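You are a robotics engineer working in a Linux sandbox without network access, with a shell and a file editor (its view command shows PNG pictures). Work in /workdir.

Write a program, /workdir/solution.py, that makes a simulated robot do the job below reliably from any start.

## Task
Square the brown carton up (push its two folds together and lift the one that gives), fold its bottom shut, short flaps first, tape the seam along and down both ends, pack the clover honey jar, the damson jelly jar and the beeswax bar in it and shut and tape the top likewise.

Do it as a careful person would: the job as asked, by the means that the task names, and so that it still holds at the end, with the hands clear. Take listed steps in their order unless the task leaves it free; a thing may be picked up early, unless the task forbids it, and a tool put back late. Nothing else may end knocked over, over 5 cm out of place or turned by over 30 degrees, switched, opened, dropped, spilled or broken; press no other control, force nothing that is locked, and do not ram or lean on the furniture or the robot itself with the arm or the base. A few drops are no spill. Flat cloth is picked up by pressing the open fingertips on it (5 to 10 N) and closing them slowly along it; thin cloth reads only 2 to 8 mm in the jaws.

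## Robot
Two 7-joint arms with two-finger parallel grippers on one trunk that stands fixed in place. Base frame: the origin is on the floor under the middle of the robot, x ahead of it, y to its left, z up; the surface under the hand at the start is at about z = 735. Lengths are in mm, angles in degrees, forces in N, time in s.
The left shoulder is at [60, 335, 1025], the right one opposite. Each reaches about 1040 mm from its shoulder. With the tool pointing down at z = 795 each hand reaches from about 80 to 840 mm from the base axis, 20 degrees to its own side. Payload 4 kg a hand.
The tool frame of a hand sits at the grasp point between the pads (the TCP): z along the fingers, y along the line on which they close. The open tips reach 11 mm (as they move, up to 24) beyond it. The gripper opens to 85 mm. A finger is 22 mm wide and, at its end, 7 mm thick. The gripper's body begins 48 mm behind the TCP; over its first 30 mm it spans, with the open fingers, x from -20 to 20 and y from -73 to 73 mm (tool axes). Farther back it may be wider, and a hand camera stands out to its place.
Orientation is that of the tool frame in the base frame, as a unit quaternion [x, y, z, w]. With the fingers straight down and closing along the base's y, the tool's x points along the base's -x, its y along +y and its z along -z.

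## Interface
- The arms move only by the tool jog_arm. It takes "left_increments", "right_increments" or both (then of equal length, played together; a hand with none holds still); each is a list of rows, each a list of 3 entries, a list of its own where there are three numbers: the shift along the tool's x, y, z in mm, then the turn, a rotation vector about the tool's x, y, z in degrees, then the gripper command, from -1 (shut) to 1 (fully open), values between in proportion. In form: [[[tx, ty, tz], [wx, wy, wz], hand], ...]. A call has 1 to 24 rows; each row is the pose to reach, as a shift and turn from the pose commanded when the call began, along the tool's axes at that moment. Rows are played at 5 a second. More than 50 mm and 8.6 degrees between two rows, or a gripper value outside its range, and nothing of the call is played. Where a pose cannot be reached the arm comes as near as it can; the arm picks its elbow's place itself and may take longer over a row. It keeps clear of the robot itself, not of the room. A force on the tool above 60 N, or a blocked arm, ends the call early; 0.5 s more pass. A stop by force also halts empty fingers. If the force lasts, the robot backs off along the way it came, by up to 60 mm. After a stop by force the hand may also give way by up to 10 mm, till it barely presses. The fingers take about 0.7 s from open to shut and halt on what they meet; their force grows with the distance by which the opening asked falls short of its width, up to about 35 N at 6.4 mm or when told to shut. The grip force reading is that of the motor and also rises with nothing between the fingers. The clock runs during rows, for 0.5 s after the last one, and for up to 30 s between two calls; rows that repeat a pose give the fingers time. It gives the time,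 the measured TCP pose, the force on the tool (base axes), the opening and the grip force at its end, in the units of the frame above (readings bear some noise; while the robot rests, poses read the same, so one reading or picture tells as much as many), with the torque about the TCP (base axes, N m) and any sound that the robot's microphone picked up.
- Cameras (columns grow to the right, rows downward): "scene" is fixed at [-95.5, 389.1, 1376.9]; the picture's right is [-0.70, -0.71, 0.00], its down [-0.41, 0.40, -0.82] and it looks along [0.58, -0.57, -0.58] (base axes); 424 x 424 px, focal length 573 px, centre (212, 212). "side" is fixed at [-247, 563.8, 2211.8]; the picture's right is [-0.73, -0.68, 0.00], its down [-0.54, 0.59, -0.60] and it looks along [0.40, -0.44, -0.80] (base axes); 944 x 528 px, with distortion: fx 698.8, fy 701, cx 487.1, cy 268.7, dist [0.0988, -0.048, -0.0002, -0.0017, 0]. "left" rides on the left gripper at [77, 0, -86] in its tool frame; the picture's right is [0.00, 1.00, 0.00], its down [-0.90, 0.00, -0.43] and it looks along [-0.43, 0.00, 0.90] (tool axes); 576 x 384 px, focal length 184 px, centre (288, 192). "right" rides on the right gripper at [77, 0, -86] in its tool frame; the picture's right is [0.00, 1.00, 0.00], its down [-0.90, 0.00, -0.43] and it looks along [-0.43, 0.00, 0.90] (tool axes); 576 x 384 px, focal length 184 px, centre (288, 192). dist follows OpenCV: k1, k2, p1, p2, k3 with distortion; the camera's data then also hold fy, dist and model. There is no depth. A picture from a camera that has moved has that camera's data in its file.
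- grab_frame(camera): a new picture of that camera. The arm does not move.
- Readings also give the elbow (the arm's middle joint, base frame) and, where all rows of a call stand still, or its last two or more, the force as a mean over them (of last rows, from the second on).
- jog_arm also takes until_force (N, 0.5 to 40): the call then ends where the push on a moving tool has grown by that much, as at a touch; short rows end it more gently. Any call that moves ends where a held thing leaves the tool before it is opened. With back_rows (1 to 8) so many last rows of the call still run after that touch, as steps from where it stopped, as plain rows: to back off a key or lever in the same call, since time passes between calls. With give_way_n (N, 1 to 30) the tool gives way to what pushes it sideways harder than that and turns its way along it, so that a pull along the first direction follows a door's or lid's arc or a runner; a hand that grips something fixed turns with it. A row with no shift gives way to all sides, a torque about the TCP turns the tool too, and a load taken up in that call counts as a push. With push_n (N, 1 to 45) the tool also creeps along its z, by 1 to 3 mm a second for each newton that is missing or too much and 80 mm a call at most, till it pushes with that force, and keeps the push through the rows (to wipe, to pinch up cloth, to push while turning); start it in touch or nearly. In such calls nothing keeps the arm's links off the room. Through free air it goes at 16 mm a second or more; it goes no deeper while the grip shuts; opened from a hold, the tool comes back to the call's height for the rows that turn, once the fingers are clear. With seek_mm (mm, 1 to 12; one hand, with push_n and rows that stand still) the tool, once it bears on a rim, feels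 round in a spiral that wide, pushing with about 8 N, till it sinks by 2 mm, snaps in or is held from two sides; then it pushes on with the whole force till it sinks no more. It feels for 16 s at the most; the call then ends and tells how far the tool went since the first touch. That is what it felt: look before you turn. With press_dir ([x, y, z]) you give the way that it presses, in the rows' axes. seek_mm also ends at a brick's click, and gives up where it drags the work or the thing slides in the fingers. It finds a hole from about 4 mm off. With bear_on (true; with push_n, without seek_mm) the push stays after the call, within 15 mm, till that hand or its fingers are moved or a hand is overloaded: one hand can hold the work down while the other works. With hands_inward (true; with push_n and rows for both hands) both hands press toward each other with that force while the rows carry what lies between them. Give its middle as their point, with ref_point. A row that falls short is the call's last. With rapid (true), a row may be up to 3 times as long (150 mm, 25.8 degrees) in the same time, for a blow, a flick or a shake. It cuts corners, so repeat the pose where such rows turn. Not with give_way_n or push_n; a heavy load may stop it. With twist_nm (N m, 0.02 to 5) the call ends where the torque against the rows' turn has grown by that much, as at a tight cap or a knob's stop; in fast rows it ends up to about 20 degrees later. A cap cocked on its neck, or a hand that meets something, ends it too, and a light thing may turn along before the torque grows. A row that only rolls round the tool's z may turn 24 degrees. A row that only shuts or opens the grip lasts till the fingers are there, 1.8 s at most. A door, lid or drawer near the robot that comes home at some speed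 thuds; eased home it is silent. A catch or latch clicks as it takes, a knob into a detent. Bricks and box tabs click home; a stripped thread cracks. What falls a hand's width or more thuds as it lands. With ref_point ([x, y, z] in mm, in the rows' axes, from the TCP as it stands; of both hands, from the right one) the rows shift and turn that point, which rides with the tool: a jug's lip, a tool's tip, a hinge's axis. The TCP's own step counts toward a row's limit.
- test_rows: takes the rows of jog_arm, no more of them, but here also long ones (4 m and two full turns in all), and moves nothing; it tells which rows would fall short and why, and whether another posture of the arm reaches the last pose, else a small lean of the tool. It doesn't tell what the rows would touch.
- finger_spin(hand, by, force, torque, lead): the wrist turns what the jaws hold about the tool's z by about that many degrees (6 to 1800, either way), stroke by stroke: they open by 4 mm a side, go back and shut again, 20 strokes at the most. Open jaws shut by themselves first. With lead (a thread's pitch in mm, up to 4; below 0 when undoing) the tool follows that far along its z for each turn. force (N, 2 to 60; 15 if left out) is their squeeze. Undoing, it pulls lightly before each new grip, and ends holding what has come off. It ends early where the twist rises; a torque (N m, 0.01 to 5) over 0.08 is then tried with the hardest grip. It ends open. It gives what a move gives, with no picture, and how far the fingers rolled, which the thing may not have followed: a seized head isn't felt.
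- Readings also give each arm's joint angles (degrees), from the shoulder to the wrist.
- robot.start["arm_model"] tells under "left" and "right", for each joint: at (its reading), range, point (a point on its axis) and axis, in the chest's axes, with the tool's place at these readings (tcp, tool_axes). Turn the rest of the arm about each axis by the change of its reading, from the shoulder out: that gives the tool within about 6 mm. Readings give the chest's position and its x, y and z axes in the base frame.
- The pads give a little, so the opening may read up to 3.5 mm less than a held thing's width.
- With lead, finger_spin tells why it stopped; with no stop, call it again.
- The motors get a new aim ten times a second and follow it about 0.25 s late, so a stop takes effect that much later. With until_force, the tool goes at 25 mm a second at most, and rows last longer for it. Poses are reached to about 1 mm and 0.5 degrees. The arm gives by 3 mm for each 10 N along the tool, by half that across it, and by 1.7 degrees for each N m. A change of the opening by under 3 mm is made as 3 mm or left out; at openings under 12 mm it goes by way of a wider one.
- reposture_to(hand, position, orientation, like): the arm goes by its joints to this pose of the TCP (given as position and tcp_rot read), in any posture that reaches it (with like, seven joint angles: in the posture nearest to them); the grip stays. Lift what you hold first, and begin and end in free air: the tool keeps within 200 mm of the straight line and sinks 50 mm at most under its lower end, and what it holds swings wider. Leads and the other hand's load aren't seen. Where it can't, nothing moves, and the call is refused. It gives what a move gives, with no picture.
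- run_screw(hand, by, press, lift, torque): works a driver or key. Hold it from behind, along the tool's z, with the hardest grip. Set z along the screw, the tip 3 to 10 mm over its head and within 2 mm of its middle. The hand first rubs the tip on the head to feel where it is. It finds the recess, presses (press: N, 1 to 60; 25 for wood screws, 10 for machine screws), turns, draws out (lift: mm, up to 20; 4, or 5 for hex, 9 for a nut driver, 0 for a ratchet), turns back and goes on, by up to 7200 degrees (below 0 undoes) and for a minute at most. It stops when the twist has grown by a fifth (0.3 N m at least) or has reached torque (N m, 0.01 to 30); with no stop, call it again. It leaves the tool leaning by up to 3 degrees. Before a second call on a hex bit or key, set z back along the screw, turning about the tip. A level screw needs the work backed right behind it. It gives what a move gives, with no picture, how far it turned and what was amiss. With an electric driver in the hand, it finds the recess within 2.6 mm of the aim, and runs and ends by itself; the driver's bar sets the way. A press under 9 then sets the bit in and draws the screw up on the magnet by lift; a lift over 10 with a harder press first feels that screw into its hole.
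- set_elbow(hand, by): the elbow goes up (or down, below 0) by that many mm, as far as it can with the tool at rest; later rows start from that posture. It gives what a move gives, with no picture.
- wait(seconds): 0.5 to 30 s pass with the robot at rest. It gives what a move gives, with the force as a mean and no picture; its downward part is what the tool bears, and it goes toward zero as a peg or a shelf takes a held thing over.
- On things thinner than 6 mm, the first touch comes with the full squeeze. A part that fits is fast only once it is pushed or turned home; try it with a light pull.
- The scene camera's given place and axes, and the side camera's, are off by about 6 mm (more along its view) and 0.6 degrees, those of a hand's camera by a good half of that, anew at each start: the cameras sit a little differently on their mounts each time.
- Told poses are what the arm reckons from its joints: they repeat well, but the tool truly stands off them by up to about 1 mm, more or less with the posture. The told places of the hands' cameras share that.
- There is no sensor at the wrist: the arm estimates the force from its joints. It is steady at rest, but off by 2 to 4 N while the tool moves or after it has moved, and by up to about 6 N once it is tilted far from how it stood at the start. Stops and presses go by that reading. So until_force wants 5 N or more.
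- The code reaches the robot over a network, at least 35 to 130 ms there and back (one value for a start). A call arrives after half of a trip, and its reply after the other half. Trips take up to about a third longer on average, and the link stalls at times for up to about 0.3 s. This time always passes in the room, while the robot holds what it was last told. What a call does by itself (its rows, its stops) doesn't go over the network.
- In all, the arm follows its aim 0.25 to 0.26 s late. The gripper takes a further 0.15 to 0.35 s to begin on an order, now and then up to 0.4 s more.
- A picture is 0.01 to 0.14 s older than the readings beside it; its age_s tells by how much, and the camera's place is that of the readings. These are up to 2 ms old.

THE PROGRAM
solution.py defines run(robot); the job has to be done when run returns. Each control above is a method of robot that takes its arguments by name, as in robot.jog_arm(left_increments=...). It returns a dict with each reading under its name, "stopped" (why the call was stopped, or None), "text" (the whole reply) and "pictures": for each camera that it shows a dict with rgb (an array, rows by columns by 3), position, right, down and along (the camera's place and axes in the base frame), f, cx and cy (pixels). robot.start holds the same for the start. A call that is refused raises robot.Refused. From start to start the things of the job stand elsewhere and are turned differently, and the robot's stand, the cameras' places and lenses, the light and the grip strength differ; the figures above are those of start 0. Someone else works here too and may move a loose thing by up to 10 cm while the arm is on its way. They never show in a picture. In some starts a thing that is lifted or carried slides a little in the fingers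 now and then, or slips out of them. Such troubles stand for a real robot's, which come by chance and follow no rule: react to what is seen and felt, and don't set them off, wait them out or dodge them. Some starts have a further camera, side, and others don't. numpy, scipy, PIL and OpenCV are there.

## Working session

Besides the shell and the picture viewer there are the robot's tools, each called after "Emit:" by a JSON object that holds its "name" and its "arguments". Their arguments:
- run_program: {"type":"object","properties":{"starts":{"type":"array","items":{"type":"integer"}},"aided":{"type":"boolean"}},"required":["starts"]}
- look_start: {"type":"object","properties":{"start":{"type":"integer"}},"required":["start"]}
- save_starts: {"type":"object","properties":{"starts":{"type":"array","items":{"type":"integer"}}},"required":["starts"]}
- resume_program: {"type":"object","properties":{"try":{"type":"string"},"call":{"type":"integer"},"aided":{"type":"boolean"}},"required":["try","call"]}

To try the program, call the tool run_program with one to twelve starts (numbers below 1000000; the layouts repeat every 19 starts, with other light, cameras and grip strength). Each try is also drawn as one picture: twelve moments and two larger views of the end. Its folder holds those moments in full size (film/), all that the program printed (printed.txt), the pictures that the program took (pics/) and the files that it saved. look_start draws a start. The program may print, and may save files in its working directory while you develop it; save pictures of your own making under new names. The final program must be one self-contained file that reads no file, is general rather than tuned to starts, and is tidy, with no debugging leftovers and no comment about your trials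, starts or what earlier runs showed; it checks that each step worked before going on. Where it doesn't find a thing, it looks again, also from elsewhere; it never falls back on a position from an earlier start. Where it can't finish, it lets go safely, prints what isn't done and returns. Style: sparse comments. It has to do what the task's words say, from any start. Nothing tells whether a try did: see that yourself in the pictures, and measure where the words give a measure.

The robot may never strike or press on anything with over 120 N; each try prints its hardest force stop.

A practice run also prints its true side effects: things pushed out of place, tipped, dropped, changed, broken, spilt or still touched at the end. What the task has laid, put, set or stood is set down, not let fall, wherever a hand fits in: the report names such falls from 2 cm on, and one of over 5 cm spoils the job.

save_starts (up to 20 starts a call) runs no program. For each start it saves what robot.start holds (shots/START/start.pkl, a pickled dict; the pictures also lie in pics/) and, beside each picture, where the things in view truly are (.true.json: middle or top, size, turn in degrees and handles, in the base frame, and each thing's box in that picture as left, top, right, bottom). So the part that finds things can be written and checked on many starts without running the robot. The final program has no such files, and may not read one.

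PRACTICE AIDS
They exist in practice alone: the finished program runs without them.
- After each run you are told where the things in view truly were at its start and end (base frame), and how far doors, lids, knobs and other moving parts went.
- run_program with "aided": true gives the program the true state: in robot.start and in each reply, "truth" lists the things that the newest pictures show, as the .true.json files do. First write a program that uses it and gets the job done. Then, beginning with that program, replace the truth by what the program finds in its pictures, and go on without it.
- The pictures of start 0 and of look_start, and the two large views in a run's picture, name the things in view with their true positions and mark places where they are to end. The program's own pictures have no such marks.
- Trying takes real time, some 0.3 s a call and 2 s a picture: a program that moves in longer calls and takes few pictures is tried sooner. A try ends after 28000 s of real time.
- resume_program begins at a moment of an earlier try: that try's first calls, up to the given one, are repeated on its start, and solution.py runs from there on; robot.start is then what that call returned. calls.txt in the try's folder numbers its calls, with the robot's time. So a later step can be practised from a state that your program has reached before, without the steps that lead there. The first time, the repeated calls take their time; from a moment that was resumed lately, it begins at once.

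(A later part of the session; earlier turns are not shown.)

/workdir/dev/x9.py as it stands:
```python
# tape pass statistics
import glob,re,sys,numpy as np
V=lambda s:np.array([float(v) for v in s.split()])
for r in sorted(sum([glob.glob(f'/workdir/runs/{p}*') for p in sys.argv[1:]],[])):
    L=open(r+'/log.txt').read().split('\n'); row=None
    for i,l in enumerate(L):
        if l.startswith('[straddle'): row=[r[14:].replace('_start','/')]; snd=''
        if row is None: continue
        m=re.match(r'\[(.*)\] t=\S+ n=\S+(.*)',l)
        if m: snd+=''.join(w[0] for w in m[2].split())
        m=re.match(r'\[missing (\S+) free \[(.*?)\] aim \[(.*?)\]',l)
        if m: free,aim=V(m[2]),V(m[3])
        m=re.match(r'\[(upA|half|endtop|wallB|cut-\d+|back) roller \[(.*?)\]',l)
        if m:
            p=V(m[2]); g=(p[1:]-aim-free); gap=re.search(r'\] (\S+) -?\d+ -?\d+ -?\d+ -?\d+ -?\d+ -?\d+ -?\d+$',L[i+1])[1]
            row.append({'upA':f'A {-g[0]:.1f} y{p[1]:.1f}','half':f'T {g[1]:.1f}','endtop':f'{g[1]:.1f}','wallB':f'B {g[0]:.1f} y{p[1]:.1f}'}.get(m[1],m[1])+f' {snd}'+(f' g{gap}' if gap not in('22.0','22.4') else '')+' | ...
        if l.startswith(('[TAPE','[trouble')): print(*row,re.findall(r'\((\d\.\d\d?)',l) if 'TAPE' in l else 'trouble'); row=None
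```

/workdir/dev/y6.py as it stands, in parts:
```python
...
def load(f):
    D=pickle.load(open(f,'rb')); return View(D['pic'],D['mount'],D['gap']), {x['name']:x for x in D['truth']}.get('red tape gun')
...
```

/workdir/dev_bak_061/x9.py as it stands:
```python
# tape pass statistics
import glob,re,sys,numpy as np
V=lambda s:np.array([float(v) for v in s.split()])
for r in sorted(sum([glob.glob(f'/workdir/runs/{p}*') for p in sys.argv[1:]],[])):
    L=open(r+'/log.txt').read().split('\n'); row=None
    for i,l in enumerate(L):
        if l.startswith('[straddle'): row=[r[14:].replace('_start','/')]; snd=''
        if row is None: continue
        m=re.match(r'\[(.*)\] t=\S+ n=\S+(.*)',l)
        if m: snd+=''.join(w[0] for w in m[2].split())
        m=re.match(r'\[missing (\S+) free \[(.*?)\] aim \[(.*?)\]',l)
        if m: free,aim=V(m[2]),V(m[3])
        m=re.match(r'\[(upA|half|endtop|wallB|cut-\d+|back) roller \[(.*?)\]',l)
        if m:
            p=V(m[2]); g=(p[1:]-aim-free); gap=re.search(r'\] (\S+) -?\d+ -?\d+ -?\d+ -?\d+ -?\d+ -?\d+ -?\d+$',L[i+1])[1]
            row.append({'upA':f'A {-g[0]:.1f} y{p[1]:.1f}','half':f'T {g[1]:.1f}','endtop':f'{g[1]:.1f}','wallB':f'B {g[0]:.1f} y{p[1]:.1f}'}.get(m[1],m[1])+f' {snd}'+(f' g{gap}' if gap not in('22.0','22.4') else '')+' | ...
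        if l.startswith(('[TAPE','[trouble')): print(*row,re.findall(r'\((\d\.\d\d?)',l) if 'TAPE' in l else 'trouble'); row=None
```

```bash
cd /workdir/dev; cat hands.py
```

```text
class Hands(Arms):
    """What the hands do to the carton, given where it is."""

    def drag_flat(self, way):
        """Slides the flat carton along a list of frames under two fingertips."""
        middle = way[len(way) // 2].yaw
        flip = middle - wrap(middle, 180)

        def leaning(h, frame, z, lean):
            point = frame.turned(-flip)(0, SIDE[h] * 95, z)
            R = tool(np.clip(middle - flip, -10, 25), 12, middle - flip + SIDE[h] * 90)
            R = rot(np.cross(Z, shoulder(h) - way[0].origin), lean) @ R
            return tip_at(point + Z * (11 * abs(R[2, 0]) + 7 * abs(R[2, 1])), R)
        leans = {h: min((0, 10, 20, 30), key=lambda lean: strain(h, leaning(h, way[0], TABLE + 200, lean))) for h in HANDS}

        def on(h, frame, z):
            return leaning(h, frame, z, leans[h])
        self.both(on, (way[0], TABLE + 200), (way[0], TABLE + 40))
        self.both(on, (way[0], TABLE + 20), step=10)
        self.both(on, (way[0], TABLE + 5), step=3)
        self.dbg('press')
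        self.both(on, *[(frame, TABLE + 5) for frame in way[1:]], step=12, turn=4)
        self.both(on, (way[-1], TABLE + 30), step=8)

    def open_tube(self, flat):
        """Pushes the two folds together and swings the right one up until the walls stand square."""
        def finger(h, y, z, lean=10):
            return tip_at(flat(0, y, z), flat.tool(0, lean, 90 * SIDE[h]))

        def outside(h, z):
            return finger(h, SIDE[h] * (FLAT_END + 17), z + (h == RIGHT) * arc(start)[1])

        def arc(angle):
            return 2 * HALF_WIDTH * np.array([cos(2) - cos(angle), sin(angle) - sin(2)])

        def tip(h):
            return flat.local(self.position(h) + self.orientation(h)[:, 2] * tip_length(0))

        def table_level(h):
            if not self.touch(h, -Z * 28, 5) or tip(h)[2] > TABLE + 7:
                raise Trouble('the table was not felt beside the folds')
            return tip(h)[2]

        def stage(h, angle):
            squeeze, lean = np.interp(angle, (8, 20, 40), (9, 5, 3)), np.interp(angle, (20, 40, 65), (10, 25, 42))
            if h == LEFT:
                return finger(h, y[h] - squeeze * .8, level[h] + (lean - 10) * .06, lean)
            return finger(h, *(arc(angle) + (y[h] + squeeze, level[h])))
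        start = max(2, flat.folds[0] - 5)
        self.both(outside, (SAFE - 20,), (TABLE + 45,))
        self.both(outside, (TABLE + 22,), step=10)
        level = {LEFT: table_level(LEFT) + .3}
        level[RIGHT] = (level[LEFT] if start > 2 else table_level(RIGHT)) + 7
        self.both(lambda h: outside(h, level[h]), ())
        self.go(LEFT, finger(LEFT, FLAT_END + 7, level[LEFT]), step=4)
        if not self.touch(RIGHT, flat.R @ Y * 42, 8):
            raise Trouble('the folds were not felt')
        y = {LEFT: tip(LEFT)[1], RIGHT: tip(RIGHT)[1] - arc(start)[0]}
        self.dbg(f'folds {y} {level}')
        self.both(stage, (start,), step=1)
        self.both(stage, (8,), step=1)
        self.dbg('a8')
        self.both(stage, *[(angle,) for angle in np.r_[9.5:20:1.5, 20:86.1:2.75]])
        self.dbg('a86', True)
        return Frame(*flat(0, tip(LEFT)[1] - 7 - END)[:2], flat.yaw)

    def clasp_tube(self, tube):
        """Brings the fingertips from the folds onto the end walls, keeping the tube from springing back."""
        high = {LEFT: -22., RIGHT: 42.}
        self.both(lambda h: clasp(h, tube, ON_SIDE + high[h], gap=0), (), step=8, turn=4)
        self.dbg('slid', True)
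        self.both(lambda h, k: clasp(h, tube, ON_SIDE + 12 * k + high[h] * (1 - k), gap=81 * k),
                  *[(k,) for k in np.linspace(0, 1, 9)[1:]])
        self.both(clasp, (tube, ON_SIDE + 6, 0, 0, 81), step=3)
        self.dbg('opened', True)

    def roll_over(self, start, low, goal, high, gap=60., lean=52., skew=0.):
        """Turns the clasped carton a quarter about its long axis, near side up, and sets it down."""
        def hand(h, frame, z, roll, squeeze, spread=4.):
            return clasp(h, frame, z, roll, squeeze, gap + spread, lean, skew)
        self.both(hand, (start, low, 0, 7, 0.), step=1.5, letting_go=True)
        self.dbg('squeeze')
        if (self.lag(LEFT) - self.lag(RIGHT)) @ start.R[:, 1] < 4:
            raise Trouble('the carton was not felt between the hands')
        peak = TABLE + 165
        way = []
        for k in np.linspace(0, 1, 21):
            base = low + (high - low) * k + 12
            way.append((start.toward(goal, k), base + (peak - base) * sin(180 * k) ** .6, 90 * k, 7))
        # A fingertip that lifts off stops the call and slackens the clasp: clasp again and go on.
        for again in range(6):
            stopped = self.attempt({h: [hand(h, *row) for row in way] for h in HANDS}, step=18)
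            if not stopped:
                break
            self.dbg('rollstop ' + stopped)
            if LOST not in stopped or again == 5:
                raise Trouble(stopped)
            way = way[np.argmin([angle_between(hand(LEFT, *row).R, self.orientation(LEFT)) for row in way]):]
        self.dbg('rolled', True)
        self.both(hand, (goal, high, 90, 6), (goal, high - 5, 90, 2), step=2, letting_go=True)
        self.both(hand, (goal, high - 5, 90, -22), step=4, letting_go=True)

    def reach_ends(self, box, height, lean=48):
        self.both(clasp, (box, SAFE - 15, 72, -35, 60, min(lean, 40)), (box, height, 72, -22, 60, lean))

    def leave_ends(self, box, height, lean=48):
        self.both(clasp, (box, height + 15, 80, -35, 60, lean), (box, SAFE - 15, 72, -45, 60, min(lean, 40)), step=25)

    def turn_over(self, box, low, goal, high):
        """Takes the stiff carton between the hands and turns it a quarter."""
        self.reach_ends(box, low)
        self.both(clasp, *[(box, low, roll, -22, 60, 48) for roll in (48, 24, 0)], step=20)
        self.both(clasp, (box, low, 0, 0, 60, 52), step=5)
        self.roll_over(box, low, goal, high)
        self.leave_ends(goal, high)

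    def slide(self, box, goal, height):
        """Slides the stiff carton along the table between the hands."""
        def hand(h, frame, squeeze):
            return clasp(h, frame, height + 25, 72, squeeze, 60, 30)
        self.reach_ends(box, height + 25, 30)
        self.both(hand, (box, 5), step=4)
        self.dbg('slide', True)
        self.both(hand, *[(box.toward(goal, k), 5) for k in (.25, .5, .75, 1)], step=8, turn=3, letting_go=True)
        self.both(hand, (goal, -22), step=4, letting_go=True)
        self.leave_ends(goal, height + 25, 30)

    def square(self, tube, goal, bend):
        """Takes both short flaps, works the corners past square so that they stay, and puts the carton at the goal."""
        def pinch(h, frame, skew, z, gap):
            return Pose(Frame(frame.x, frame.y, frame.yaw)(0, SIDE[h] * HALF_LENGTH, ON_FLAPS + z), frame.tool(180 + skew), gap)
        self.both(pinch, (tube, tube.skew, 190, 48))
        self.both(pinch, (tube, tube.skew, 113, 48), step=20)
        self.grip({h: 0. for h in HANDS})
        self.dbg('pinched', True)
        if not all(1 < self.gap(h) < 8 for h in HANDS):
            self.grip({h: 48. for h in HANDS})
            raise Trouble('a short flap was missed')
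        self.both(pinch, (goal, 0, 113, 0), (goal, bend, 113, 0), step=10, turn=4)
        self.wait(15)
        self.both(pinch, (goal, 0, 113, 0), turn=4)
        self.grip({h: 48. for h in HANDS})
        self.both(pinch, (goal, 0, 190, 48), step=20)

    @staticmethod
    def on_short_flap(h, box, height, angle, radius, x=0., reach=11.):
        inward = radius * sin(angle) - reach * np.clip((90 - angle) / 15, -1, 1)
        return box(x, SIDE[h] * (HALF_LENGTH - inward), height + SHORT_HINGE + radius * cos(angle) + 2)

    def fold_long_flaps(self, hands, box, height, y):
        """Folds the near flap with the left hand, the far one with the right, and keeps them pressed."""
        def tip(h, inward, z):
            point = box(-SIDE[h] * (HALF_WIDTH - inward), y, height + LONG_HINGE + z)
            return tip_at(point, box.tool(90 - SIDE[h] * 90, 45, SIDE[h] * 90))
        self.move({h: [tip(h, 25, 110), tip(h, -30, 110), tip(h, -30, 74)] for h in hands})
        arc = [(a, np.interp(a, (0, 25, 55), (70, 58, 48))) for a in np.linspace(0, 102, 18)]
        self.move({h: [tip(h, r * sin(a) - 14 * cos(a), r * cos(a) + 7 * sin(a)) for a, r in arc] for h in hands}, step=10)

    def leave_long_flaps(self, box):
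        self.wait(15)
        self.both(lambda h, out, up: self.aim[h].shifted(box.R @ (-SIDE[h] * out, 0, up)),
                  (8, 35), (25, 75), (28, 135), step=20)

    def fold_bottom(self, box):
        """Bends the short flaps far enough in to stay level, then folds the long flaps over them."""
        def tip(h, angle):
            point = self.on_short_flap(h, box, ON_FLAPS, angle, 56)
            return tip_at(point, box.tool(90, np.interp(angle, (105, 150), (22, 10)), SIDE[h] * 90))
        self.both(lambda h: tip(h, -20).shifted(Z * 70), ())
        self.both(tip, *[(a,) for a in np.linspace(-20, 150, 22)], step=12)
        self.dbg('deep', True)
        self.wait(10)
        self.both(lambda h: self.aim[h].shifted(Z * 175), (), step=15)
        self.dbg('short', True)
        self.fold_long_flaps(HANDS, box, ON_FLAPS, 0)
        self.dbg('long', True)
        self.leave_long_flaps(box)

    def fold_top(self, box):
        """One open hand keeps both short flaps down on the jars until the first long flap lies over them."""
        def tip(h, angle):
            if h == RIGHT:
                point = self.on_short_flap(h, box, UPRIGHT, angle, np.interp(angle, (50, 98), (58, 45)), 40, 9)
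                return tip_at(point, box.tool(180, 40, -90))
            point = self.on_short_flap(h, box, UPRIGHT, angle, np.interp(angle, (50, 98), (58, 68)), -33, 1)
            R = box.tool(0, np.interp(angle, (50, 95), (20, 0)), 90)
            return tip_at(point - 42.5 * R[:, 1], R, 85.)
        self.both(lambda h: tip(h, -22).shifted(Z * 70), ())
        self.both(tip, *[(a,) for a in np.linspace(-22, 98, 18)], step=12)
        self.shift(RIGHT, Z * 100, step=15)
        self.go(LEFT, tip_at(box(-33, 0, TABLE + 71), box.tool(0), 85.), step=4)
        self.dbg('short', True)
        self.fold_long_flaps([RIGHT], box, UPRIGHT, -45)
        self.dbg('far', True)
        self.shift(LEFT, Z * 125, step=15)
        self.fold_long_flaps([LEFT], box, UPRIGHT, -15)
        self.dbg('long', True)
        self.leave_long_flaps(box)

    def lay_gun_flat(self, gun, goal):
        """Takes the gun on its edge by the roll, slides it to a goal and tips it onto its plate there."""
        lean = .6 * gun.folds[0] - 10
        there, goal = Frame(goal.x, goal.y, wrap(gun.yaw - 45) + 45), goal.turned(-lean)

        def on_roll(frame, out, gap, tilt=0.):
            R = frame.R @ rot(X, tilt)
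            point = frame(0, -29, TABLE) + R @ (out * sin(lean), 29, ROLL_RADIUS + out * cos(lean))
            return Pose(point, R @ tool(180, lean), gap)
        self.go(RIGHT, Pose(gun(0, 0, SAFE - 30), gun.tool(180), 85.), on_roll(gun, 110, 85))
        self.go(RIGHT, on_roll(gun, 42, 85), step=10)
        self.grip({RIGHT: 46.})
        self.dbg('roll gripped', True, [RIGHT])
        self.go(RIGHT, *[on_roll(there.toward(goal, k), 44, 46) for k in np.linspace(0, 1, 7)], step=14, turn=4)
        self.go(RIGHT, *[on_roll(goal, 42, 46, tilt) for tilt in (0, 14, 28, 42)], turn=4)
        self.dbg('roll carried', True, [RIGHT])
        self.go(RIGHT, *[on_roll(goal, 42, 85, 42)] * 6, letting_go=True)
        self.go(RIGHT, on_roll(goal, 110, 85, 42), step=6)
        self.go(RIGHT, Pose(self.aim[RIGHT].p + Z * 130, goal.tool(180)))

    def tape(self, box, height, gun_axes, roller_place, firmer, check_grip):
        """Rolls one strip up the right end, along the seam and down the left end, and cuts it.

        The left hand keeps the long flaps down meanwhile. The gun's axes and roller are given in the right tool's frame.
        """
        top = height + LID

        def gun(y, z, pitch):
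            R = box.R @ rot(X, pitch) @ np.column_stack([-Z, -Y, -X]) @ gun_axes.T
            return Pose(box(0, y, top + z) - R @ roller_place, R, 0.)

        def straddle(z, gap=60.):
            return tip_at(box(0, 78, top + 7 + z), box.tool(90, 40, 90), gap)

        def aside(z):
            return tip_at(box(58, 15, top + 6 + z), box.tool(45, 42, 45))

        def roller():
            return box.local(self.position(RIGHT) + self.orientation(RIGHT) @ roller_place) - Z * top

        def lag(y, z):
            return roller()[1:] - (y, z)

        def press(y, z, pitch, outward, wanted, free):
            """Presses the roller on the card until the arm gives by so much more than in free air; returns that aim."""
            aim = np.array([y, z], float)
            for _ in range(7):
                self.go(RIGHT, gun(*aim, pitch), step=3, turn=3)
                missing = wanted + firmer - (lag(*aim) - free) @ outward
                show(f'missing {missing:.1f} free {free} aim {aim}')
                if -1 < missing < .7:
                    return aim
                aim -= np.multiply(outward, np.clip(1.1 * missing, -5, 4))
            raise Trouble('the card was not felt with the roller')

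        def show(tag, picture=False):
            self.dbg(f'{tag} roller {roller()}', picture, [RIGHT])

        def roll_up():
            self.shift(RIGHT, Z * 12, step=4)
            self.go(RIGHT, self.aim[RIGHT].shifted(Z * 33), beside, step=20, turn=7)
            self.go(RIGHT, gun(-136, -TAIL - 8, 33), step=15)
            check_grip()
            self.go(RIGHT, gun(-134, -TAIL, 33), step=3)
            free = lag(-134, -TAIL)
            wall, _ = press(-touching, -TAIL, 33, (-1, 0), 7.3, free)
            self.go(RIGHT, gun(wall, -12, 33), step=5)
            show('upA')
            self.go(RIGHT, gun(wall, 14, 33), gun(-112, 15, 20), gun(-108, 11, 12), step=3, turn=3)
            return press(-100, 7.5, 6, (0, 1), 5., free)[1]

        def roll_along(level):
            self.go(RIGHT, gun(-70, level, -3), gun(-25, level, -6), step=7, turn=3)
            show('half', True)
            self.go(LEFT, straddle(-4, 68), straddle(40, 68), step=6, letting_go=True)
            self.go(LEFT, aside(40).shifted(box.R @ (20, 60, 0)), aside(20))
            self.go(LEFT, aside(-10), step=4)
            self.go(RIGHT, gun(40, level, -12), step=7, turn=3)
            show('mid')
            # Left to itself, the elbow would now swing back over the shoulder toward the trunk.
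            self.lower_elbow(RIGHT, 1315)
            show('elbow')
            self.go(RIGHT, gun(105, level, -20), step=7, turn=3)
            show('endtop')
            self.go(RIGHT, gun(120, level + 1, -20), gun(127, level, -22), gun(131, 6, -28), step=3, turn=3)

        def roll_down():
            self.go(RIGHT, gun(131, 5, -52), gun(131, 2, -52), gun(131, -1, -52), turn=4)
            wall, _ = press(touching, -7, -52, (1, 0), 6., lag(131, -1))
            self.go(RIGHT, gun(wall, -TAIL, -52), step=5)
            show('wallB', True)
            heard = len(self.sounds)
            for pitch in (-40, -34, -28, -22):
                if 'snap' not in self.sounds[heard:]:
                    self.go(RIGHT, gun(wall, -TAIL, pitch), turn=2)
                    show(f'cut{pitch}')
            self.go(RIGHT, gun(160, -TAIL, -35), gun(170, 40, -25), step=12)

        def withdraw():
            _, y, z = roller()
            if z < 30:
                self.shift(RIGHT, box.R @ (0, 35 * np.sign(y) * (abs(y) > END), 0), step=12)
                self.shift(RIGHT, Z * ((80 - z) if y > -END else 20), step=12)
            self.shift(LEFT, Z * 30, step=15, letting_go=True)
            self.shift(LEFT, -170 * self.aim[LEFT].R[:, 2], letting_go=True)
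            if y > 60:
                show('up')
                self.lower_elbow(RIGHT, 1360)
                show('elbow')
            if y > -END:
                self.go(RIGHT, gun(min(y, 100), 80, 0), gun(-160, 60, 10), step=25, turn=6)
            self.go(RIGHT, beside, step=25, turn=6)
            show('back')
        touching, beside = END + ROLLER_RADIUS - 7, gun(-205, TABLE + 80 - top, 30)
        self.go(LEFT, straddle(110), straddle(60))
        self.go(LEFT, straddle(0), step=8)
        self.go(LEFT, straddle(-9), step=3)
        self.dbg('straddle', True, [LEFT])
        try:
            roll_along(roll_up())
            roll_down()
        finally:
            withdraw()
```

```bash
cd /workdir/runs; grep -h HUB 067_*/log.txt | awk '{print $(NF-2)}' | tr '\n' ' '; echo; grep -h HUB 067_start51/log.txt | head -12; cd ../dev; python3 x9.py 067 | cut -c1-200; ls ../runs/067_start60 | tail -30; tail -60 ../runs/067_start60/log.txt | cut -c1-220
```

```text
0.5] 0.5] 0.6] 0.6] 0.7] 0.5] 0.1] 0.3] 0.6] 0.2] 0.3] 0.4] 0.3] 0.4] 0.4] 0.4] 0.8] 0.7] 0.4] 0.6] 0.4] 0.3] 0.1] 
[HUB [94.  84.4] 0.5] t=372.3 n=187
[HUB [94.  84.1] 0.5] t=819.4 n=404
067/51 A 6.1 y-124.6 rr g22.1 | T 5.0 rrrr g22.1 | 4.7 rrrr g22.1 | B 5.4 y122.5 rr g22.1 | cut-40 s g22.3 | back  g22.1 | ['1.0', '1.0', '1.0']
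067/51 A 6.5 y-124.9 rsrr g22.3 | T 4.7 rrrr g22.1 | 4.9 rrrr g22.1 | B 5.5 y124.3 rrsr g22.1 | cut-40 s g22.1 | back  g22.1 | ['1.0', '1.0', '1.0']
067/52 A 5.5 y-121.5 rr | T 4.7 rrrr g22.1 | 4.5 rrrr g22.1 | B 5.1 y120.1 rr | cut-40 s | back  g22.1 | ['1.0', '1.0', '1.0']
067/52 A 5.6 y-121.1 rsrr | T 4.8 rrrr g22.1 | 4.8 rrrr g22.1 | B 5.5 y123.4 rrsr g22.1 | cut-40 s g22.1 | back  g22.1 | ['1.0', '1.0', '1.0']
067/53 A 6.4 y-122.6 rr g22.1 | T 4.9 rrrr g22.1 | 4.9 rrrr g22.1 | B 5.3 y123.1 rr g22.1 | cut-40 s g22.1 | back  g22.1 | ['1.0', '1.0', '1.0']
067/53 A 6.8 y-123.9 rsrr g22.3 | T 4.7 rrrr g22.3 | 5.1 rrrr g22.3 | B 5.5 y123.4 rrsr g22.3 | cut-40 s g22.3 | back  g22.3 | ['1.0', '1.0', '1.0']
067/54 back  g0.0 | trouble
067/54 A 7.0 y-124.2 rr | T 6.1 rrrr | 5.6 rrrr | B 6.6 y122.3 rr | cut-40 s | back  | ['1.0', '1.0', '1.0']
067/54 A 6.6 y-126.0 rsrr | T 4.8 rrrr | 4.5 rrrr | B 5.5 y126.1 rrsr | cut-40 s | back  | ['1.0', '1.0', '1.0']
067/55 A 6.6 y-124.4 rr g22.2 | T 5.2 rrrr g22.2 | 5.0 rrrr g22.2 | B 5.5 y124.7 rr g22.2 | cut-40 s g22.2 | back  g22.2 | ['1.0', '1.0', '1.0']
067/55 A 7.4 y-125.7 rsrr g22.2 | T 5.5 rrrr g22.2 | 5.1 rrrr g22.2 | B 6.2 y125.9 rrsr g22.2 | cut-40 s g22.2 | back  g22.2 | ['1.0', '1.0', '1.0']
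067/56 A 5.9 y-123.7 rr g22.1 | T 4.9 rrrr g22.1 | 4.3 rrrrr g22.1 | B 5.9 y120.8 rr | cut-40 s g22.7 | trouble
067/56 A 5.4 y-123.1 rsrr | T 4.5 rrrr g22.1 | 3.9 rrrr g22.1 | B 5.5 y124.2 r g22.1 | cut-40 srs | back  g22.1 | ['1.0', '1.0', '1.0']
067/57 A 6.0 y-124.5 rr | T 4.6 rrrr | 4.3 rrrr | B 5.5 y122.9 rr | cut-40 s | back  | ['1.0', '1.0', '1.0']
067/57 A 6.7 y-126.5 rsrr | T 4.7 rrrr | 4.5 rrrr | B 5.8 y124.4 rrsr | cut-40 s | back  | ['1.0', '1.0', '1.0']
067/58 A 5.6 y-121.7 rr g22.1 | T 4.5 rrrr g22.1 | 4.6 rrrr g22.1 | B 5.0 y123.3 rr g22.1 | cut-40 s g22.1 | back  g22.1 | ['1.0', '1.0', '1.0']
067/58 A 6.4 y-123.1 rsrr g22.1 | T 4.7 rrrr g22.1 | 5.1 rrrr g22.1 | B 5.2 y125.6 rrsr g22.1 | cut-40 s g22.1 | back  g22.1 | ['1.0', '1.0', '1.0']
067/59 A 6.5 y-124.6 rr g22.3 | T 4.9 rrrr g22.1 | 4.5 rrrr g22.1 | B 5.2 y125.1 rr g22.3 | cut-40 s g22.3 | back  g22.1 | ['1.0', '1.0', '1.0']
067/59 back  g0.0 | trouble
067/59 A 7.8 y-125.5 rsrr g22.1 | T 6.0 rrrr g22.1 | 5.5 rrrr g22.1 | B 6.6 y125.4 rrsr g22.1 | cut-40 s g22.1 | back  g22.1 | ['1.0', '1.0', '1.0']
067/60 A 6.0 y-124.7 rr | T 5.8 rrrr | 5.4 rrrr | B 5.4 y123.8 rr | cut-40 s g22.3 | back  | ['1.0', '1.0', '1.0']
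067/61 A 7.2 y-125.5 rr g21.9 | T 5.0 rrrr g21.9 | 4.6 rrrr g21.9 | B 5.4 y122.0 rr g21.9 | cut-40 s g21.9 | back  g21.9 | ['1.0', '1.0', '1.0']
067/61 A 7.3 y-126.0 rsrr g21.9 | T 4.9 rrrr g21.9 | 4.6 rrrr g21.9 | B 5.5 y124.5 rr g21.9 | cut-40 srs g21.9 | back  g21.9 | ['1.0', '1.0', '1.0']
067/66 A 6.5 y-124.5 rr | T 5.4 rrrr | 4.9 rrrr | B 5.2 y120.7 rr | cut-40 s | back  | ['1.0', '1.0', '1.0']
067/66 A 6.4 y-125.6 rsrr | T 4.2 rrrr | 3.6 rrrr | B 5.3 y124.5 rrsr | cut-40 s | back  | ['1.0', '1.0', '1.0']
d081_left.pkl
d081_left.png
d082_right.pkl
d082_right.png
d083_left.pkl
d083_left.png
d084_right.pkl
d084_right.png
d085_trouble.png
d086_right.pkl
d086_right.png
d087_right.pkl
d087_right.png
d088_right.pkl
d088_right.png
d089_right.pkl
d089_right.png
film
film.png
log.txt
pics
printed.txt
solution.py
step01.pkl
step02.pkl
step03.pkl
step04.pkl
step05.pkl
step06.pkl
step07.pkl
[parked] t=704.1 n=384
   l [ 469.8  129.4 1065. ] lag [-0.2 -0.6  0. ] F [ 0.6 -1.2 -1.3] T [ 0.2 -0.1  0.1] 85.2 10 22 -25 78 9 82 56
   r [ 470.7 -469.5 1064.9] lag [ 0.7  0.5 -0.1] F [-0.4  1.   2. ] T [-0.1 -0.1 -0. ] 85.2 -54 26 -54 81 21 84 90
   ST78 bbf=90 btf=0 fbf=90 ftf=1 ltf=0 rbf=90 rtf=-0 | brown [515, -172, 787] -67 90 | clover [315, 256, 762] -107 90 | damson [464, 112, 768] -32 0 | beeswax [622, 114, 747] 107 0 | red [542, -619, 764] 5 0
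   find beeswax bar None
   find damson jelly jar None
   find clover honey jar None
[parked] t=709.1 n=388
   l [ 469.8  130.7 1064.9] lag [-0.2  0.7 -0.1] F [ 0.3  0.5 -1.1] T [0.  0.1 0.2] 85.2 8 22 -27 78 10 82 55
   r [ 470.4 -469.3 1065. ] lag [0.4 0.7 0. ] F [0.4 0.3 0.3] T [ 0.1 -0.1 -0.1] 85.2 -54 26 -54 81 21 84 90
   ST79 bbf=90 btf=0 fbf=90 ftf=1 lbf=90 ltf=0 lw=88 rbf=90 rtf=-0 | box [ 445.5 -205.   787. ] 22.9 | brown [515, -172, 787] -67 90 | clover [315, 256, 762] -107 90 | damson [464, 112, 768] -32 0 | beeswax [622, 114, 74
   ST80 bbf=90 btf=0 fbf=90 ftf=1 lbf=90 ltf=0 lw=88 rbf=90 rtf=-0 | box [ 445.5 -205.   787. ] 22.9 | brown [515, -172, 787] -67 90 | clover [315, 256, 762] -107 90 | damson [464, 112, 768] -32 0 | beeswax [622, 114, 74
   ST81 bbf=90 btf=0 fbf=90 ftf=1 ltf=0 lw=88 rbf=90 rtf=-0 | box [ 445.5 -205.   787. ] 22.9 | brown [515, -172, 787] -67 90 | clover [315, 256, 762] -107 90 | damson [464, 112, 768] -32 0 | beeswax [622, 114, 747] 107 
   ST82 bbf=90 btf=0 fbf=90 ftf=1 ltf=0 lw=88 rbf=90 rtf=-0 | box [ 445.5 -205.   787. ] 22.9 | brown [515, -172, 787] -67 90 | clover [315, 256, 762] -107 90 | damson [464, 112, 768] -32 0 | beeswax [622, 114, 747] 107 
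   ST83 bbf=90 btf=0 fbf=90 ftf=1 ltf=0 lw=88 rbf=90 rtf=-0 | box [ 445.5 -205.   787. ] 22.9 | brown [515, -172, 787] -67 90 | clover [315, 256, 762] -107 90 | damson [464, 112, 768] -32 0 | beeswax [622, 114, 747] 107 
   ST84 bbf=90 btf=0 fbf=90 ftf=1 ltf=0 lw=88 rbf=90 rtf=-0 | box [ 445.5 -205.   787. ] 22.9 | brown [515, -172, 787] -67 90 | clover [315, 256, 762] -107 90 | damson [464, 112, 768] -32 0 | beeswax [622, 114, 747] 107 
   find clover honey jar None
   find clover honey jar None
[trouble] t=724.2 n=403
   l [ 522.3  130.7 1065.2] lag [-0.7  0.7  0.2] F [-0.4 -1.2 -2.2] T [ 0.2 -0.1  0.2] 85.2 19 27 -6 68 3 86 -25
   r [ 523.2 -379.7 1065.2] lag [0.2 0.3 0.2] F [-0.2  0.3  1.9] T [ 0.1  0.1 -0. ] 85.2 -25 24 -31 75 12 84 -4
   ST85 bbf=90 btf=0 fbf=90 ftf=1 ltf=0 lw=88 rbf=90 rtf=-0 | box [ 445.5 -205.   787. ] 22.9 | brown [515, -172, 787] -67 90 | clover [315, 256, 762] -107 90 | damson [464, 112, 768] -32 0 | beeswax [622, 114, 747] 107 
Traceback (most recent call last):
  File "solution.py", line 1609, in persist
    step(attempt)
    ~~~~^^^^^^^^^
  File "solution.py", line 1523, in pack
    self.put_in(name, box)
    ~~~~~~~~~~~^^^^^^^^^^^
  File "solution.py", line 1532, in put_in
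    _, pose = self.take(name, lambda frame: self.bench.grasp(name, frame)[0])
              ~~~~~~~~~^^^^^^^^^^^^^^^^^^^^^^^^^^^^^^^^^^^^^^^^^^^^^^^^^^^^^^
  File "solution.py", line 1322, in take
    frame = self.locate(name, swing_and_turn(choose(things[name]).R, SIDE[h])[1])
  File "solution.py", line 1273, in locate
    raise Trouble(f'the {name} was not found')
<run_path>.Trouble: the clover honey jar was not found

[parked] t=728.5 n=405
   l [ 469.3  129.9 1065.1] lag [-0.7 -0.1  0.1] F [-0.3  0.7 -1.3] T [-0.  -0.1  0.1] 85.2 9 22 -26 78 10 82 56
   r [ 469.9 -469.  1065.4] lag [-0.1  1.   0.4] F [1.8 1.3 0.9] T [-0.2  0.3 -0. ] 85.2 -53 25 -53 81 20 83 91
   ST86 btf=0 ftf=1 lbf=90 ltf=0 lw=88 rtf=-0 | box [ 445.5 -205.   787. ] 22.9 | brown [515, -172, 787] -67 90 | clover [315, 256, 762] -107 90 | damson [464, 112, 768] -32 0 | beeswax [622, 114, 747] 107 0 | red [542, 
   find tape gun 540.9 -618.0 4.8 sk 0.0 fits 1.00 seen 1.00
   ST87 btf=0 ftf=1 lbf=90 ltf=0 lw=88 rtf=-0 | box [ 445.5 -205.   787. ] 22.9 | brown [515, -172, 787] -67 90 | clover [315, 256, 762] -107 90 | damson [464, 112, 768] -32 0 | beeswax [622, 114, 747] 107 0 | red [542, 
   find tape gun 541.0 -618.1 4.7 sk 0.0 fits 1.00 seen 1.00
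   ST88 btf=0 ftf=1 lbf=90 ltf=0 lw=88 rbf=90 rtf=-0 | box [ 445.5 -205.   787. ] 22.9 | brown [515, -172, 787] -67 90 | clover [315, 256, 762] -107 90 | damson [464, 112, 768] -32 0 | beeswax [622, 114, 747] 107 0 | red
[again tape gun 0.2 0.98 1.00] t=738.2 n=414
   r [ 499.2 -639.   864.6] lag [ 0.6 -0.   0.6] F [0.8 0.  0.3] T [ 0.2  0.2 -0.1] 85.2 -50 43 -25 82 20 59 25
[gripped] t=747.0 n=417
   r [ 498.4 -639.2  764.4] lag [-0.2 -0.2  0.4] F [ 1.4 -0.2  1.1] T [ 0.2  0.3 -0.1] 22.0 -48 52 -21 86 23 47 23
[set] t=751.0 n=420
   r [ 505.5 -536.7  765. ] lag [ 0.8 -0.4  2. ] F [0.7 0.3 0. ] T [-0.1  0.   0.1] 22.0 -38 47 -20 97 22 39 9
[parked] t=760.3 n=424
   l [ 469.6  129.9 1065.1] lag [-0.4 -0.1  0.1] F [-0.8  0.4 -1.7] T [-0.1 -0.2  0.2] 85.2 9 22 -26 78 10 82 56
   r [ 469.6 -469.6 1064.9] lag [-0.4  0.4 -0.1] F [ 0.6 -0.7  0.2] T [ 0.2  0.1 -0.1] 85.2 -53 24 -52 82 19 83 91
   ST89 bbf=90 btf=0 ftf=1 lbf=90 ltf=0 lw=88 rbf=90 rtf=-0 | box [ 445.5 -205.   787. ] 22.9 | brown [515, -172, 787] -67 90 | clover [315, 256, 762] -107 90 | damson [464, 112, 768] -32 0 | beeswax [622, 114, 747] 107 
   find tape gun 548.0 -516.0 3.1 sk 0.0 fits 1.00 seen 1.00
[parked] t=767.2 n=428
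   l [ 469.6  129.8 1065.1] lag [-0.4 -0.2  0.1] F [-0.8  0.5 -1.5] T [-0.1 -0.1  0.3] 85.2 9 22 -26 78 10 82 56
   r [ 470.3 -470.5 1064.9] lag [ 0.3 -0.5 -0.1] F [ 0.  -0.4  0. ] T [ 0.2  0.1 -0.1] 85.2 -52 24 -51 82 19 83 92
```

```bash
cd /workdir/dev; ls ../runs/067_start60 | grep -E 'd0(3[5-9]|4[0-9]|5[0-9])_.*png' | tr '\n' ' '; grep -n "LOST\|STEP\|trouble\]" ../runs/067_start60/log.txt | cut -c1-150; cat crop.py; cat hook_drops.py | head -60
```

```text
d035_left.png d036_right.png d037_left.png d038_right.png d039_right.png d040_right.png d041_left.png d042_right.png d043_left.png d044_left.png d045_trouble.png d046_left.png d047_right.png d048_left.png d049_left.png d050_right.png d051_left.png d052_right.png d053_left.png d054_right.png d055_trouble.png d056_left.png d057_right.png d058_left.png d059_left.png 1:[STEP find the things #0] t=0.0 n=None
19:[STEP make room #1] t=27.6 n=20
82:[STEP open the carton #2] t=128.3 n=85
118:   LOST 210.8 stopped in row 11 (left hand): t move both roll_over
124:[STEP square it up #3] t=224.3 n=129
139:[STEP fold the bottom #4] t=269.2 n=146
158:[STEP tape the bottom #5] t=327.8 n=161
227:[STEP turn the carton upright #6] t=484.4 n=238
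251:   LOST 544.7 stopped in row 11 (left hand): t move both roll_over
257:[STEP pack the clover honey jar #7] t=559.7 n=271
276:   LOST 585.4 stopped in row 7 (left hand): th move rise put_in
277:[trouble] t=585.4 n=288 thud
325:[trouble] t=622.2 n=320
372:[trouble] t=658.0 n=348
419:[trouble] t=691.5 n=375
466:[trouble] t=724.2 n=403
import sys,glob,cv2,numpy as np
run=glob.glob(f'/workdir/runs/{sys.argv[1]}*')[0]; cols=int(sys.argv[2]); k=float(sys.argv[3]); ims=[]
for a in sys.argv[4:]:
    n,*b=a.split(':'); im=cv2.imread(glob.glob(f'{run}/d{int(n):03d}_*.png')[0])
    x0,x1,y0,y1=map(int,b[0].split(',')) if b else (140,436,0,230)
    im=cv2.resize(im[y0:y1,x0:x1],None,fx=k,fy=k,interpolation=cv2.INTER_CUBIC); cv2.putText(im,n,(4,16),0,.55,(0,255,255),2); ims.append(im)
H,W=max(i.shape[0] for i in ims),max(i.shape[1] for i in ims)
ims=[np.pad(i,((0,H-i.shape[0]),(0,W-i.shape[1]),(0,0))) for i in ims]
while len(ims)%cols: ims.append(ims[0]*0)
cv2.imwrite('/workdir/v/a.png',np.vstack([np.hstack(ims[k:k+cols]) for k in range(0,len(ims),cols)]))


def drops(self):
    hands = self.hands
    self.persist('find', self.survey)
    self.persist('ready', self.ready_gun)
    f = self.locate(FLAT); w = self.bench.work
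    box, top = w, ON_FLAPS + LID
    seed = int(abs(self.robot.start['left_position'][0]) * 10) % 7
    phases = [.75, .9, .8, .85]
    for k in list(np.roll(phases, seed))[:2]:
        try:
            self.ready_gun()
            g, pose = self.take(GUN, lambda gun: gun_grip(gun, GUN_LEAN))
            roller = (g(*ROLLER, GUN_HEIGHT) - pose.p) @ pose.R; axes = pose.R.T @ g.R
            def gun(y, z, pitch):
                R = box.R @ rot(X, pitch) @ np.column_stack([-Z, -Y, -X]) @ axes.T
                return Pose(box(0, y, top + z) - R @ roller, R, 0.)
            hands.shift(RIGHT, Z * 45, step=10)
            tr = hands.tracks({RIGHT: [gun(-205, TABLE + 80 - top, 30)]}, 20, 7)[RIGHT]
            hands.play({RIGHT: tr[:int(min(k, 1) * len(tr))]})
            if k > 1:
                tr = hands.tracks({RIGHT: [gun(-160, 60, 10)]}, 25, 6)[RIGHT]
                hands.play({RIGHT: tr[:int((k - 1) * len(tr))]})
            hands.attempt({RIGHT: [Pose(gap=27.)] * 8}); self.held = None
            hands.wait(2); self.recovered()
            v = self.robot.grab_frame(camera=RIGHT); t = truth(v).get('red tape gun'); snap(hands, RIGHT, 'drop')
            print('drop', k, t and (t['centre'], t.get('yaw'), t.get('tilt')))
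            self.locate(GUN)
            v = self.robot.grab_frame(camera=RIGHT); t = truth(v).get('red tape gun')
            print('  then', t and (t['centre'], t.get('yaw'), t.get('tilt')))
        except Trouble as t:
            print('stop at', k, t); break
Job.run = drops
```

```bash
cd /workdir/dev; python3 crop.py 067_start60 2 1.5 44:0,576,0,384 48:0,576,0,384 49:0,576,0,384 51:0,576,0,384; sed -n 257,325p ../runs/067_start60/log.txt | cut -c1-260; python3 - <<'E'
import pickle
D=pickle.load(open('/workdir/runs/067_start60/d048_left.pkl','rb'))
for t in D['truth']:
    if 'clover' in t['name'] or 'honey' in t['name']: print(t)
E
```

```text
[STEP pack the clover honey jar #7] t=559.7 n=271
   ST41 bbf=90 btf=0 fbf=90 ftf=1 lbf=90 ltf=0 lw=88 rbf=90 rtf=-0 | box [ 445.5 -205.   787. ] 22.9 | brown [515, -172, 787] -67 90 | clover [381, 235, 768] -147 0 | damson [464, 112, 768] -32 0 | beeswax [622, 114, 747] 107 0
   find clover honey jar 380.6 237.0 -0.5 sk -0.0 fits 1.00 seen 1.00
   find beeswax bar 622.0 115.6 -73.0 sk -0.0 fits 1.00 seen 1.00
   find damson jelly jar 464.2 114.1 -2.0 sk -0.0 fits 0.96 seen 1.00
   ST42 bbf=90 btf=0 fbf=90 ftf=1 lbf=90 ltf=0 lw=88 rbf=90 rtf=-0 | box [ 445.5 -205.   787. ] 22.9 | brown [515, -172, 787] -67 90 | clover [381, 235, 768] -147 0 | damson [464, 112, 768] -32 0 | beeswax [622, 114, 747] 107 0
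   find carton 444.6 -204.2 22.8 sk 0.0 fits 0.85 seen 1.00
[parked] t=566.1 n=277
   l [ 470.   130.  1064.4] lag [ 0.   0.  -0.6] F [ 0.5 -1.  -1.4] T [ 0.1 -0.   0.1] 85.2 10 22 -25 77 9 82 56
   r [ 469.8 -469.8 1065.3] lag [-0.2  0.2  0.3] F [1.3 0.  0.6] T [ 0.1  0.2 -0.1] 85.2 -53 24 -52 81 19 83 91
   ST43 bbf=90 btf=0 fbf=90 ftf=1 ltf=0 rbf=90 rtf=-0 | brown [515, -172, 787] -67 90 | clover [381, 235, 768] -147 0 | damson [464, 112, 768] -32 0 | beeswax [622, 114, 747] 107 0 | red [542, -619, 764] 5 0
   find beeswax bar None
   find damson jelly jar None
   find clover honey jar 380.9 236.1 -0.4 sk 0.0 fits 1.00 seen 1.00
   ST44 bbf=90 btf=0 ftf=1 lbf=90 ltf=0 lw=88 rbf=90 rtf=-0 | box [ 445.5 -205.   787. ] 22.9 | brown [515, -172, 787] -67 90 | clover [381, 235, 768] -147 0 | damson [464, 112, 768] -32 0 | beeswax [622, 114, 747] 107 0 | red [542, -619, 764] 5 0
[again clover honey jar 1.1 1.00 1.00] t=572.9 n=283
   l [381.4 235.5 887.2] lag [ 0.5 -0.6  0.2] F [-0.6  1.8 -1.1] T [-0.2 -0.1  0.2] 85.2 18 27 -16 110 23 62 28
[gripped] t=581.6 n=286
   l [381.5 235.5 787.1] lag [ 0.6 -0.6  0.1] F [ 1.3 -0.8  0. ] T [0.1 0.3 0.3] 53.9 21 39 -12 115 30 46 20
   LOST 585.4 stopped in row 7 (left hand): th move rise put_in
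[trouble] t=585.4 n=288 thud
   l [380.3 236.1 953. ] lag [0. 0. 0.] F [-0.1  1.1 -1.8] T [ 0. -0.  0.] 48.0 16 20 -17 105 20 72 33
   r [ 470.1 -469.3 1065.1] lag [0. 0. 0.] F [0.8 0.7 0.9] T [0.  0.1 0. ] 85.2 -53 25 -52 81 19 83 91
   ST45 bbf=90 btf=0 ftf=1 lbf=90 ltf=0 lw=88 rbf=90 rtf=-0 | box [ 445.5 -205.   787. ] 22.9 | brown [515, -172, 787] -67 90 | clover [315, 256, 762] -107 90 | damson [464, 112, 768] -32 0 | beeswax [622, 114, 747] 107 0 | red [542, -619, 764] 5 0
Traceback (most recent call last):
  File "solution.py", line 1609, in persist
    step(attempt)
    ~~~~^^^^^^^^^
  File "solution.py", line 1523, in pack
    self.put_in(name, box)
    ~~~~~~~~~~~^^^^^^^^^^^
  File "solution.py", line 1537, in put_in
    hands.rise(high.p[2], [LEFT], step=25)
    ~~~~~~~~~~^^^^^^^^^^^^^^^^^^^^^^^^^^^^
  File "solution.py", line 284, in rise
    self.move(ways, **options)
    ~~~~~~~~~^^^^^^^^^^^^^^^^^
  File "solution.py", line 269, in move
    raise Trouble(stopped)
<run_path>.Trouble: stopped in row 7 (left hand): the held thing left the tool; the commanded pose is now the measured one

[parked] t=593.3 n=295
   l [ 470.2  130.2 1064.8] lag [ 0.2  0.2 -0.2] F [-0.9 -0.5 -0.9] T [ 0.2 -0.1  0.1] 85.2 10 22 -24 77 9 82 56
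   r [ 470.2 -469.5 1065.2] lag [0.2 0.5 0.2] F [0.3 0.2 1.4] T [0.2 0.  0. ] 85.2 -54 26 -55 81 21 84 90
   ST46 bbf=90 btf=0 ftf=1 lbf=90 ltf=0 lw=88 rbf=90 rtf=-0 | box [ 445.5 -205.   787. ] 22.9 | brown [515, -172, 787] -67 90 | clover [315, 256, 762] -107 90 | damson [464, 112, 768] -32 0 | beeswax [622, 114, 747] 107 0 | red [542, -619, 764] 5 0
   find clover honey jar None
   find beeswax bar 621.9 115.7 -73.3 sk 0.0 fits 1.00 seen 1.00
   find damson jelly jar 464.6 114.4 -1.0 sk 0.0 fits 0.96 seen 1.00
   ST47 bbf=90 btf=0 fbf=90 ftf=1 lbf=90 ltf=0 lw=88 rbf=90 rtf=-0 | box [ 445.5 -205.   787. ] 22.9 | brown [515, -172, 787] -67 90 | clover [315, 256, 762] -107 90 | damson [464, 112, 768] -32 0 | beeswax [622, 114, 747] 107 0
   find carton 444.2 -204.3 22.7 sk 0.0 fits 0.86 seen 1.00
[parked] t=602.0 n=301
   l [ 470.2  130.2 1064.8] lag [ 0.2  0.2 -0.2] F [-0.7 -0.2 -0.8] T [-0.1 -0.1  0.3] 85.2 10 22 -24 77 9 82 56
   r [ 470.1 -469.4 1065.1] lag [0.1 0.6 0.1] F [ 0.7 -0.6  0.4] T [0.3 0.2 0. ] 85.2 -49 22 -44 82 16 82 94
   ST48 bbf=90 btf=0 fbf=90 ftf=1 ltf=0 rbf=90 rtf=-0 | brown [515, -172, 787] -67 90 | clover [315, 256, 762] -107 90 | damson [464, 112, 768] -32 0 | beeswax [622, 114, 747] 107 0 | red [542, -619, 764] 5 0
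   find beeswax bar None
   find damson jelly jar None
   find clover honey jar None
[parked] t=606.4 n=305
   l [ 469.7  128.5 1064.3] lag [-0.3 -1.5 -0.7] F [-0.6 -0.5  0.3] T [-0.1 -0.1  0.1] 85.2 10 22 -24 77 9 82 56
   r [ 470.  -469.5 1065.2] lag [0.  0.5 0.2] F [ 1.2 -0.2  1.6] T [0.2 0.1 0. ] 85.2 -49 22 -44 82 16 82 94
   ST49 bbf=90 btf=0 fbf=90 ftf=1 lbf=90 ltf=0 lw=88 rbf=90 rtf=-0 | box [ 445.5 -205.   787. ] 22.9 | brown [515, -172, 787] -67 90 | clover [315, 256, 762] -107 90 | damson [464, 112, 768] -32 0 | beeswax [622, 114, 747] 107 0
   ST50 bbf=90 btf=0 fbf=90 ftf=1 lbf=90 ltf=0 lw=88 rbf=90 rtf=-0 | box [ 445.5 -205.   787. ] 22.9 | brown [515, -172, 787] -67 90 | clover [315, 256, 762] -107 90 | damson [464, 112, 768] -32 0 | beeswax [622, 114, 747] 107 0
   ST51 bbf=90 btf=0 fbf=90 ftf=1 ltf=0 lw=88 rbf=90 rtf=-0 | box [ 445.5 -205.   787. ] 22.9 | brown [515, -172, 787] -67 90 | clover [315, 256, 762] -107 90 | damson [464, 112, 768] -32 0 | beeswax [622, 114, 747] 107 0
   ST52 bbf=90 btf=0 fbf=90 ftf=1 ltf=0 lw=88 rbf=90 rtf=-0 | box [ 445.5 -205.   787. ] 22.9 | brown [515, -172, 787] -67 90 | clover [315, 256, 762] -107 90 | damson [464, 112, 768] -32 0 | beeswax [622, 114, 747] 107 0
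   ST53 bbf=90 btf=0 fbf=90 ftf=1 ltf=0 lw=88 rbf=90 rtf=-0 | box [ 445.5 -205.   787. ] 22.9 | brown [515, -172, 787] -67 90 | clover [315, 256, 762] -107 90 | damson [464, 112, 768] -32 0 | beeswax [622, 114, 747] 107 0
   ST54 bbf=90 btf=0 fbf=90 ftf=1 ltf=0 lw=88 rbf=90 rtf=-0 | box [ 445.5 -205.   787. ] 22.9 | brown [515, -172, 787] -67 90 | clover [315, 256, 762] -107 90 | damson [464, 112, 768] -32 0 | beeswax [622, 114, 747] 107 0
   find clover honey jar None
   find clover honey jar None
[trouble] t=622.2 n=320
{'name': 'clover honey jar', 'centre': [315.0, 256.0, 762.0], 'size': [54.0, 54.0, 66.0], 'yaw': -107.0, 'tilt': 90, 'foot_top_z': [724.0, 800.0]}
```

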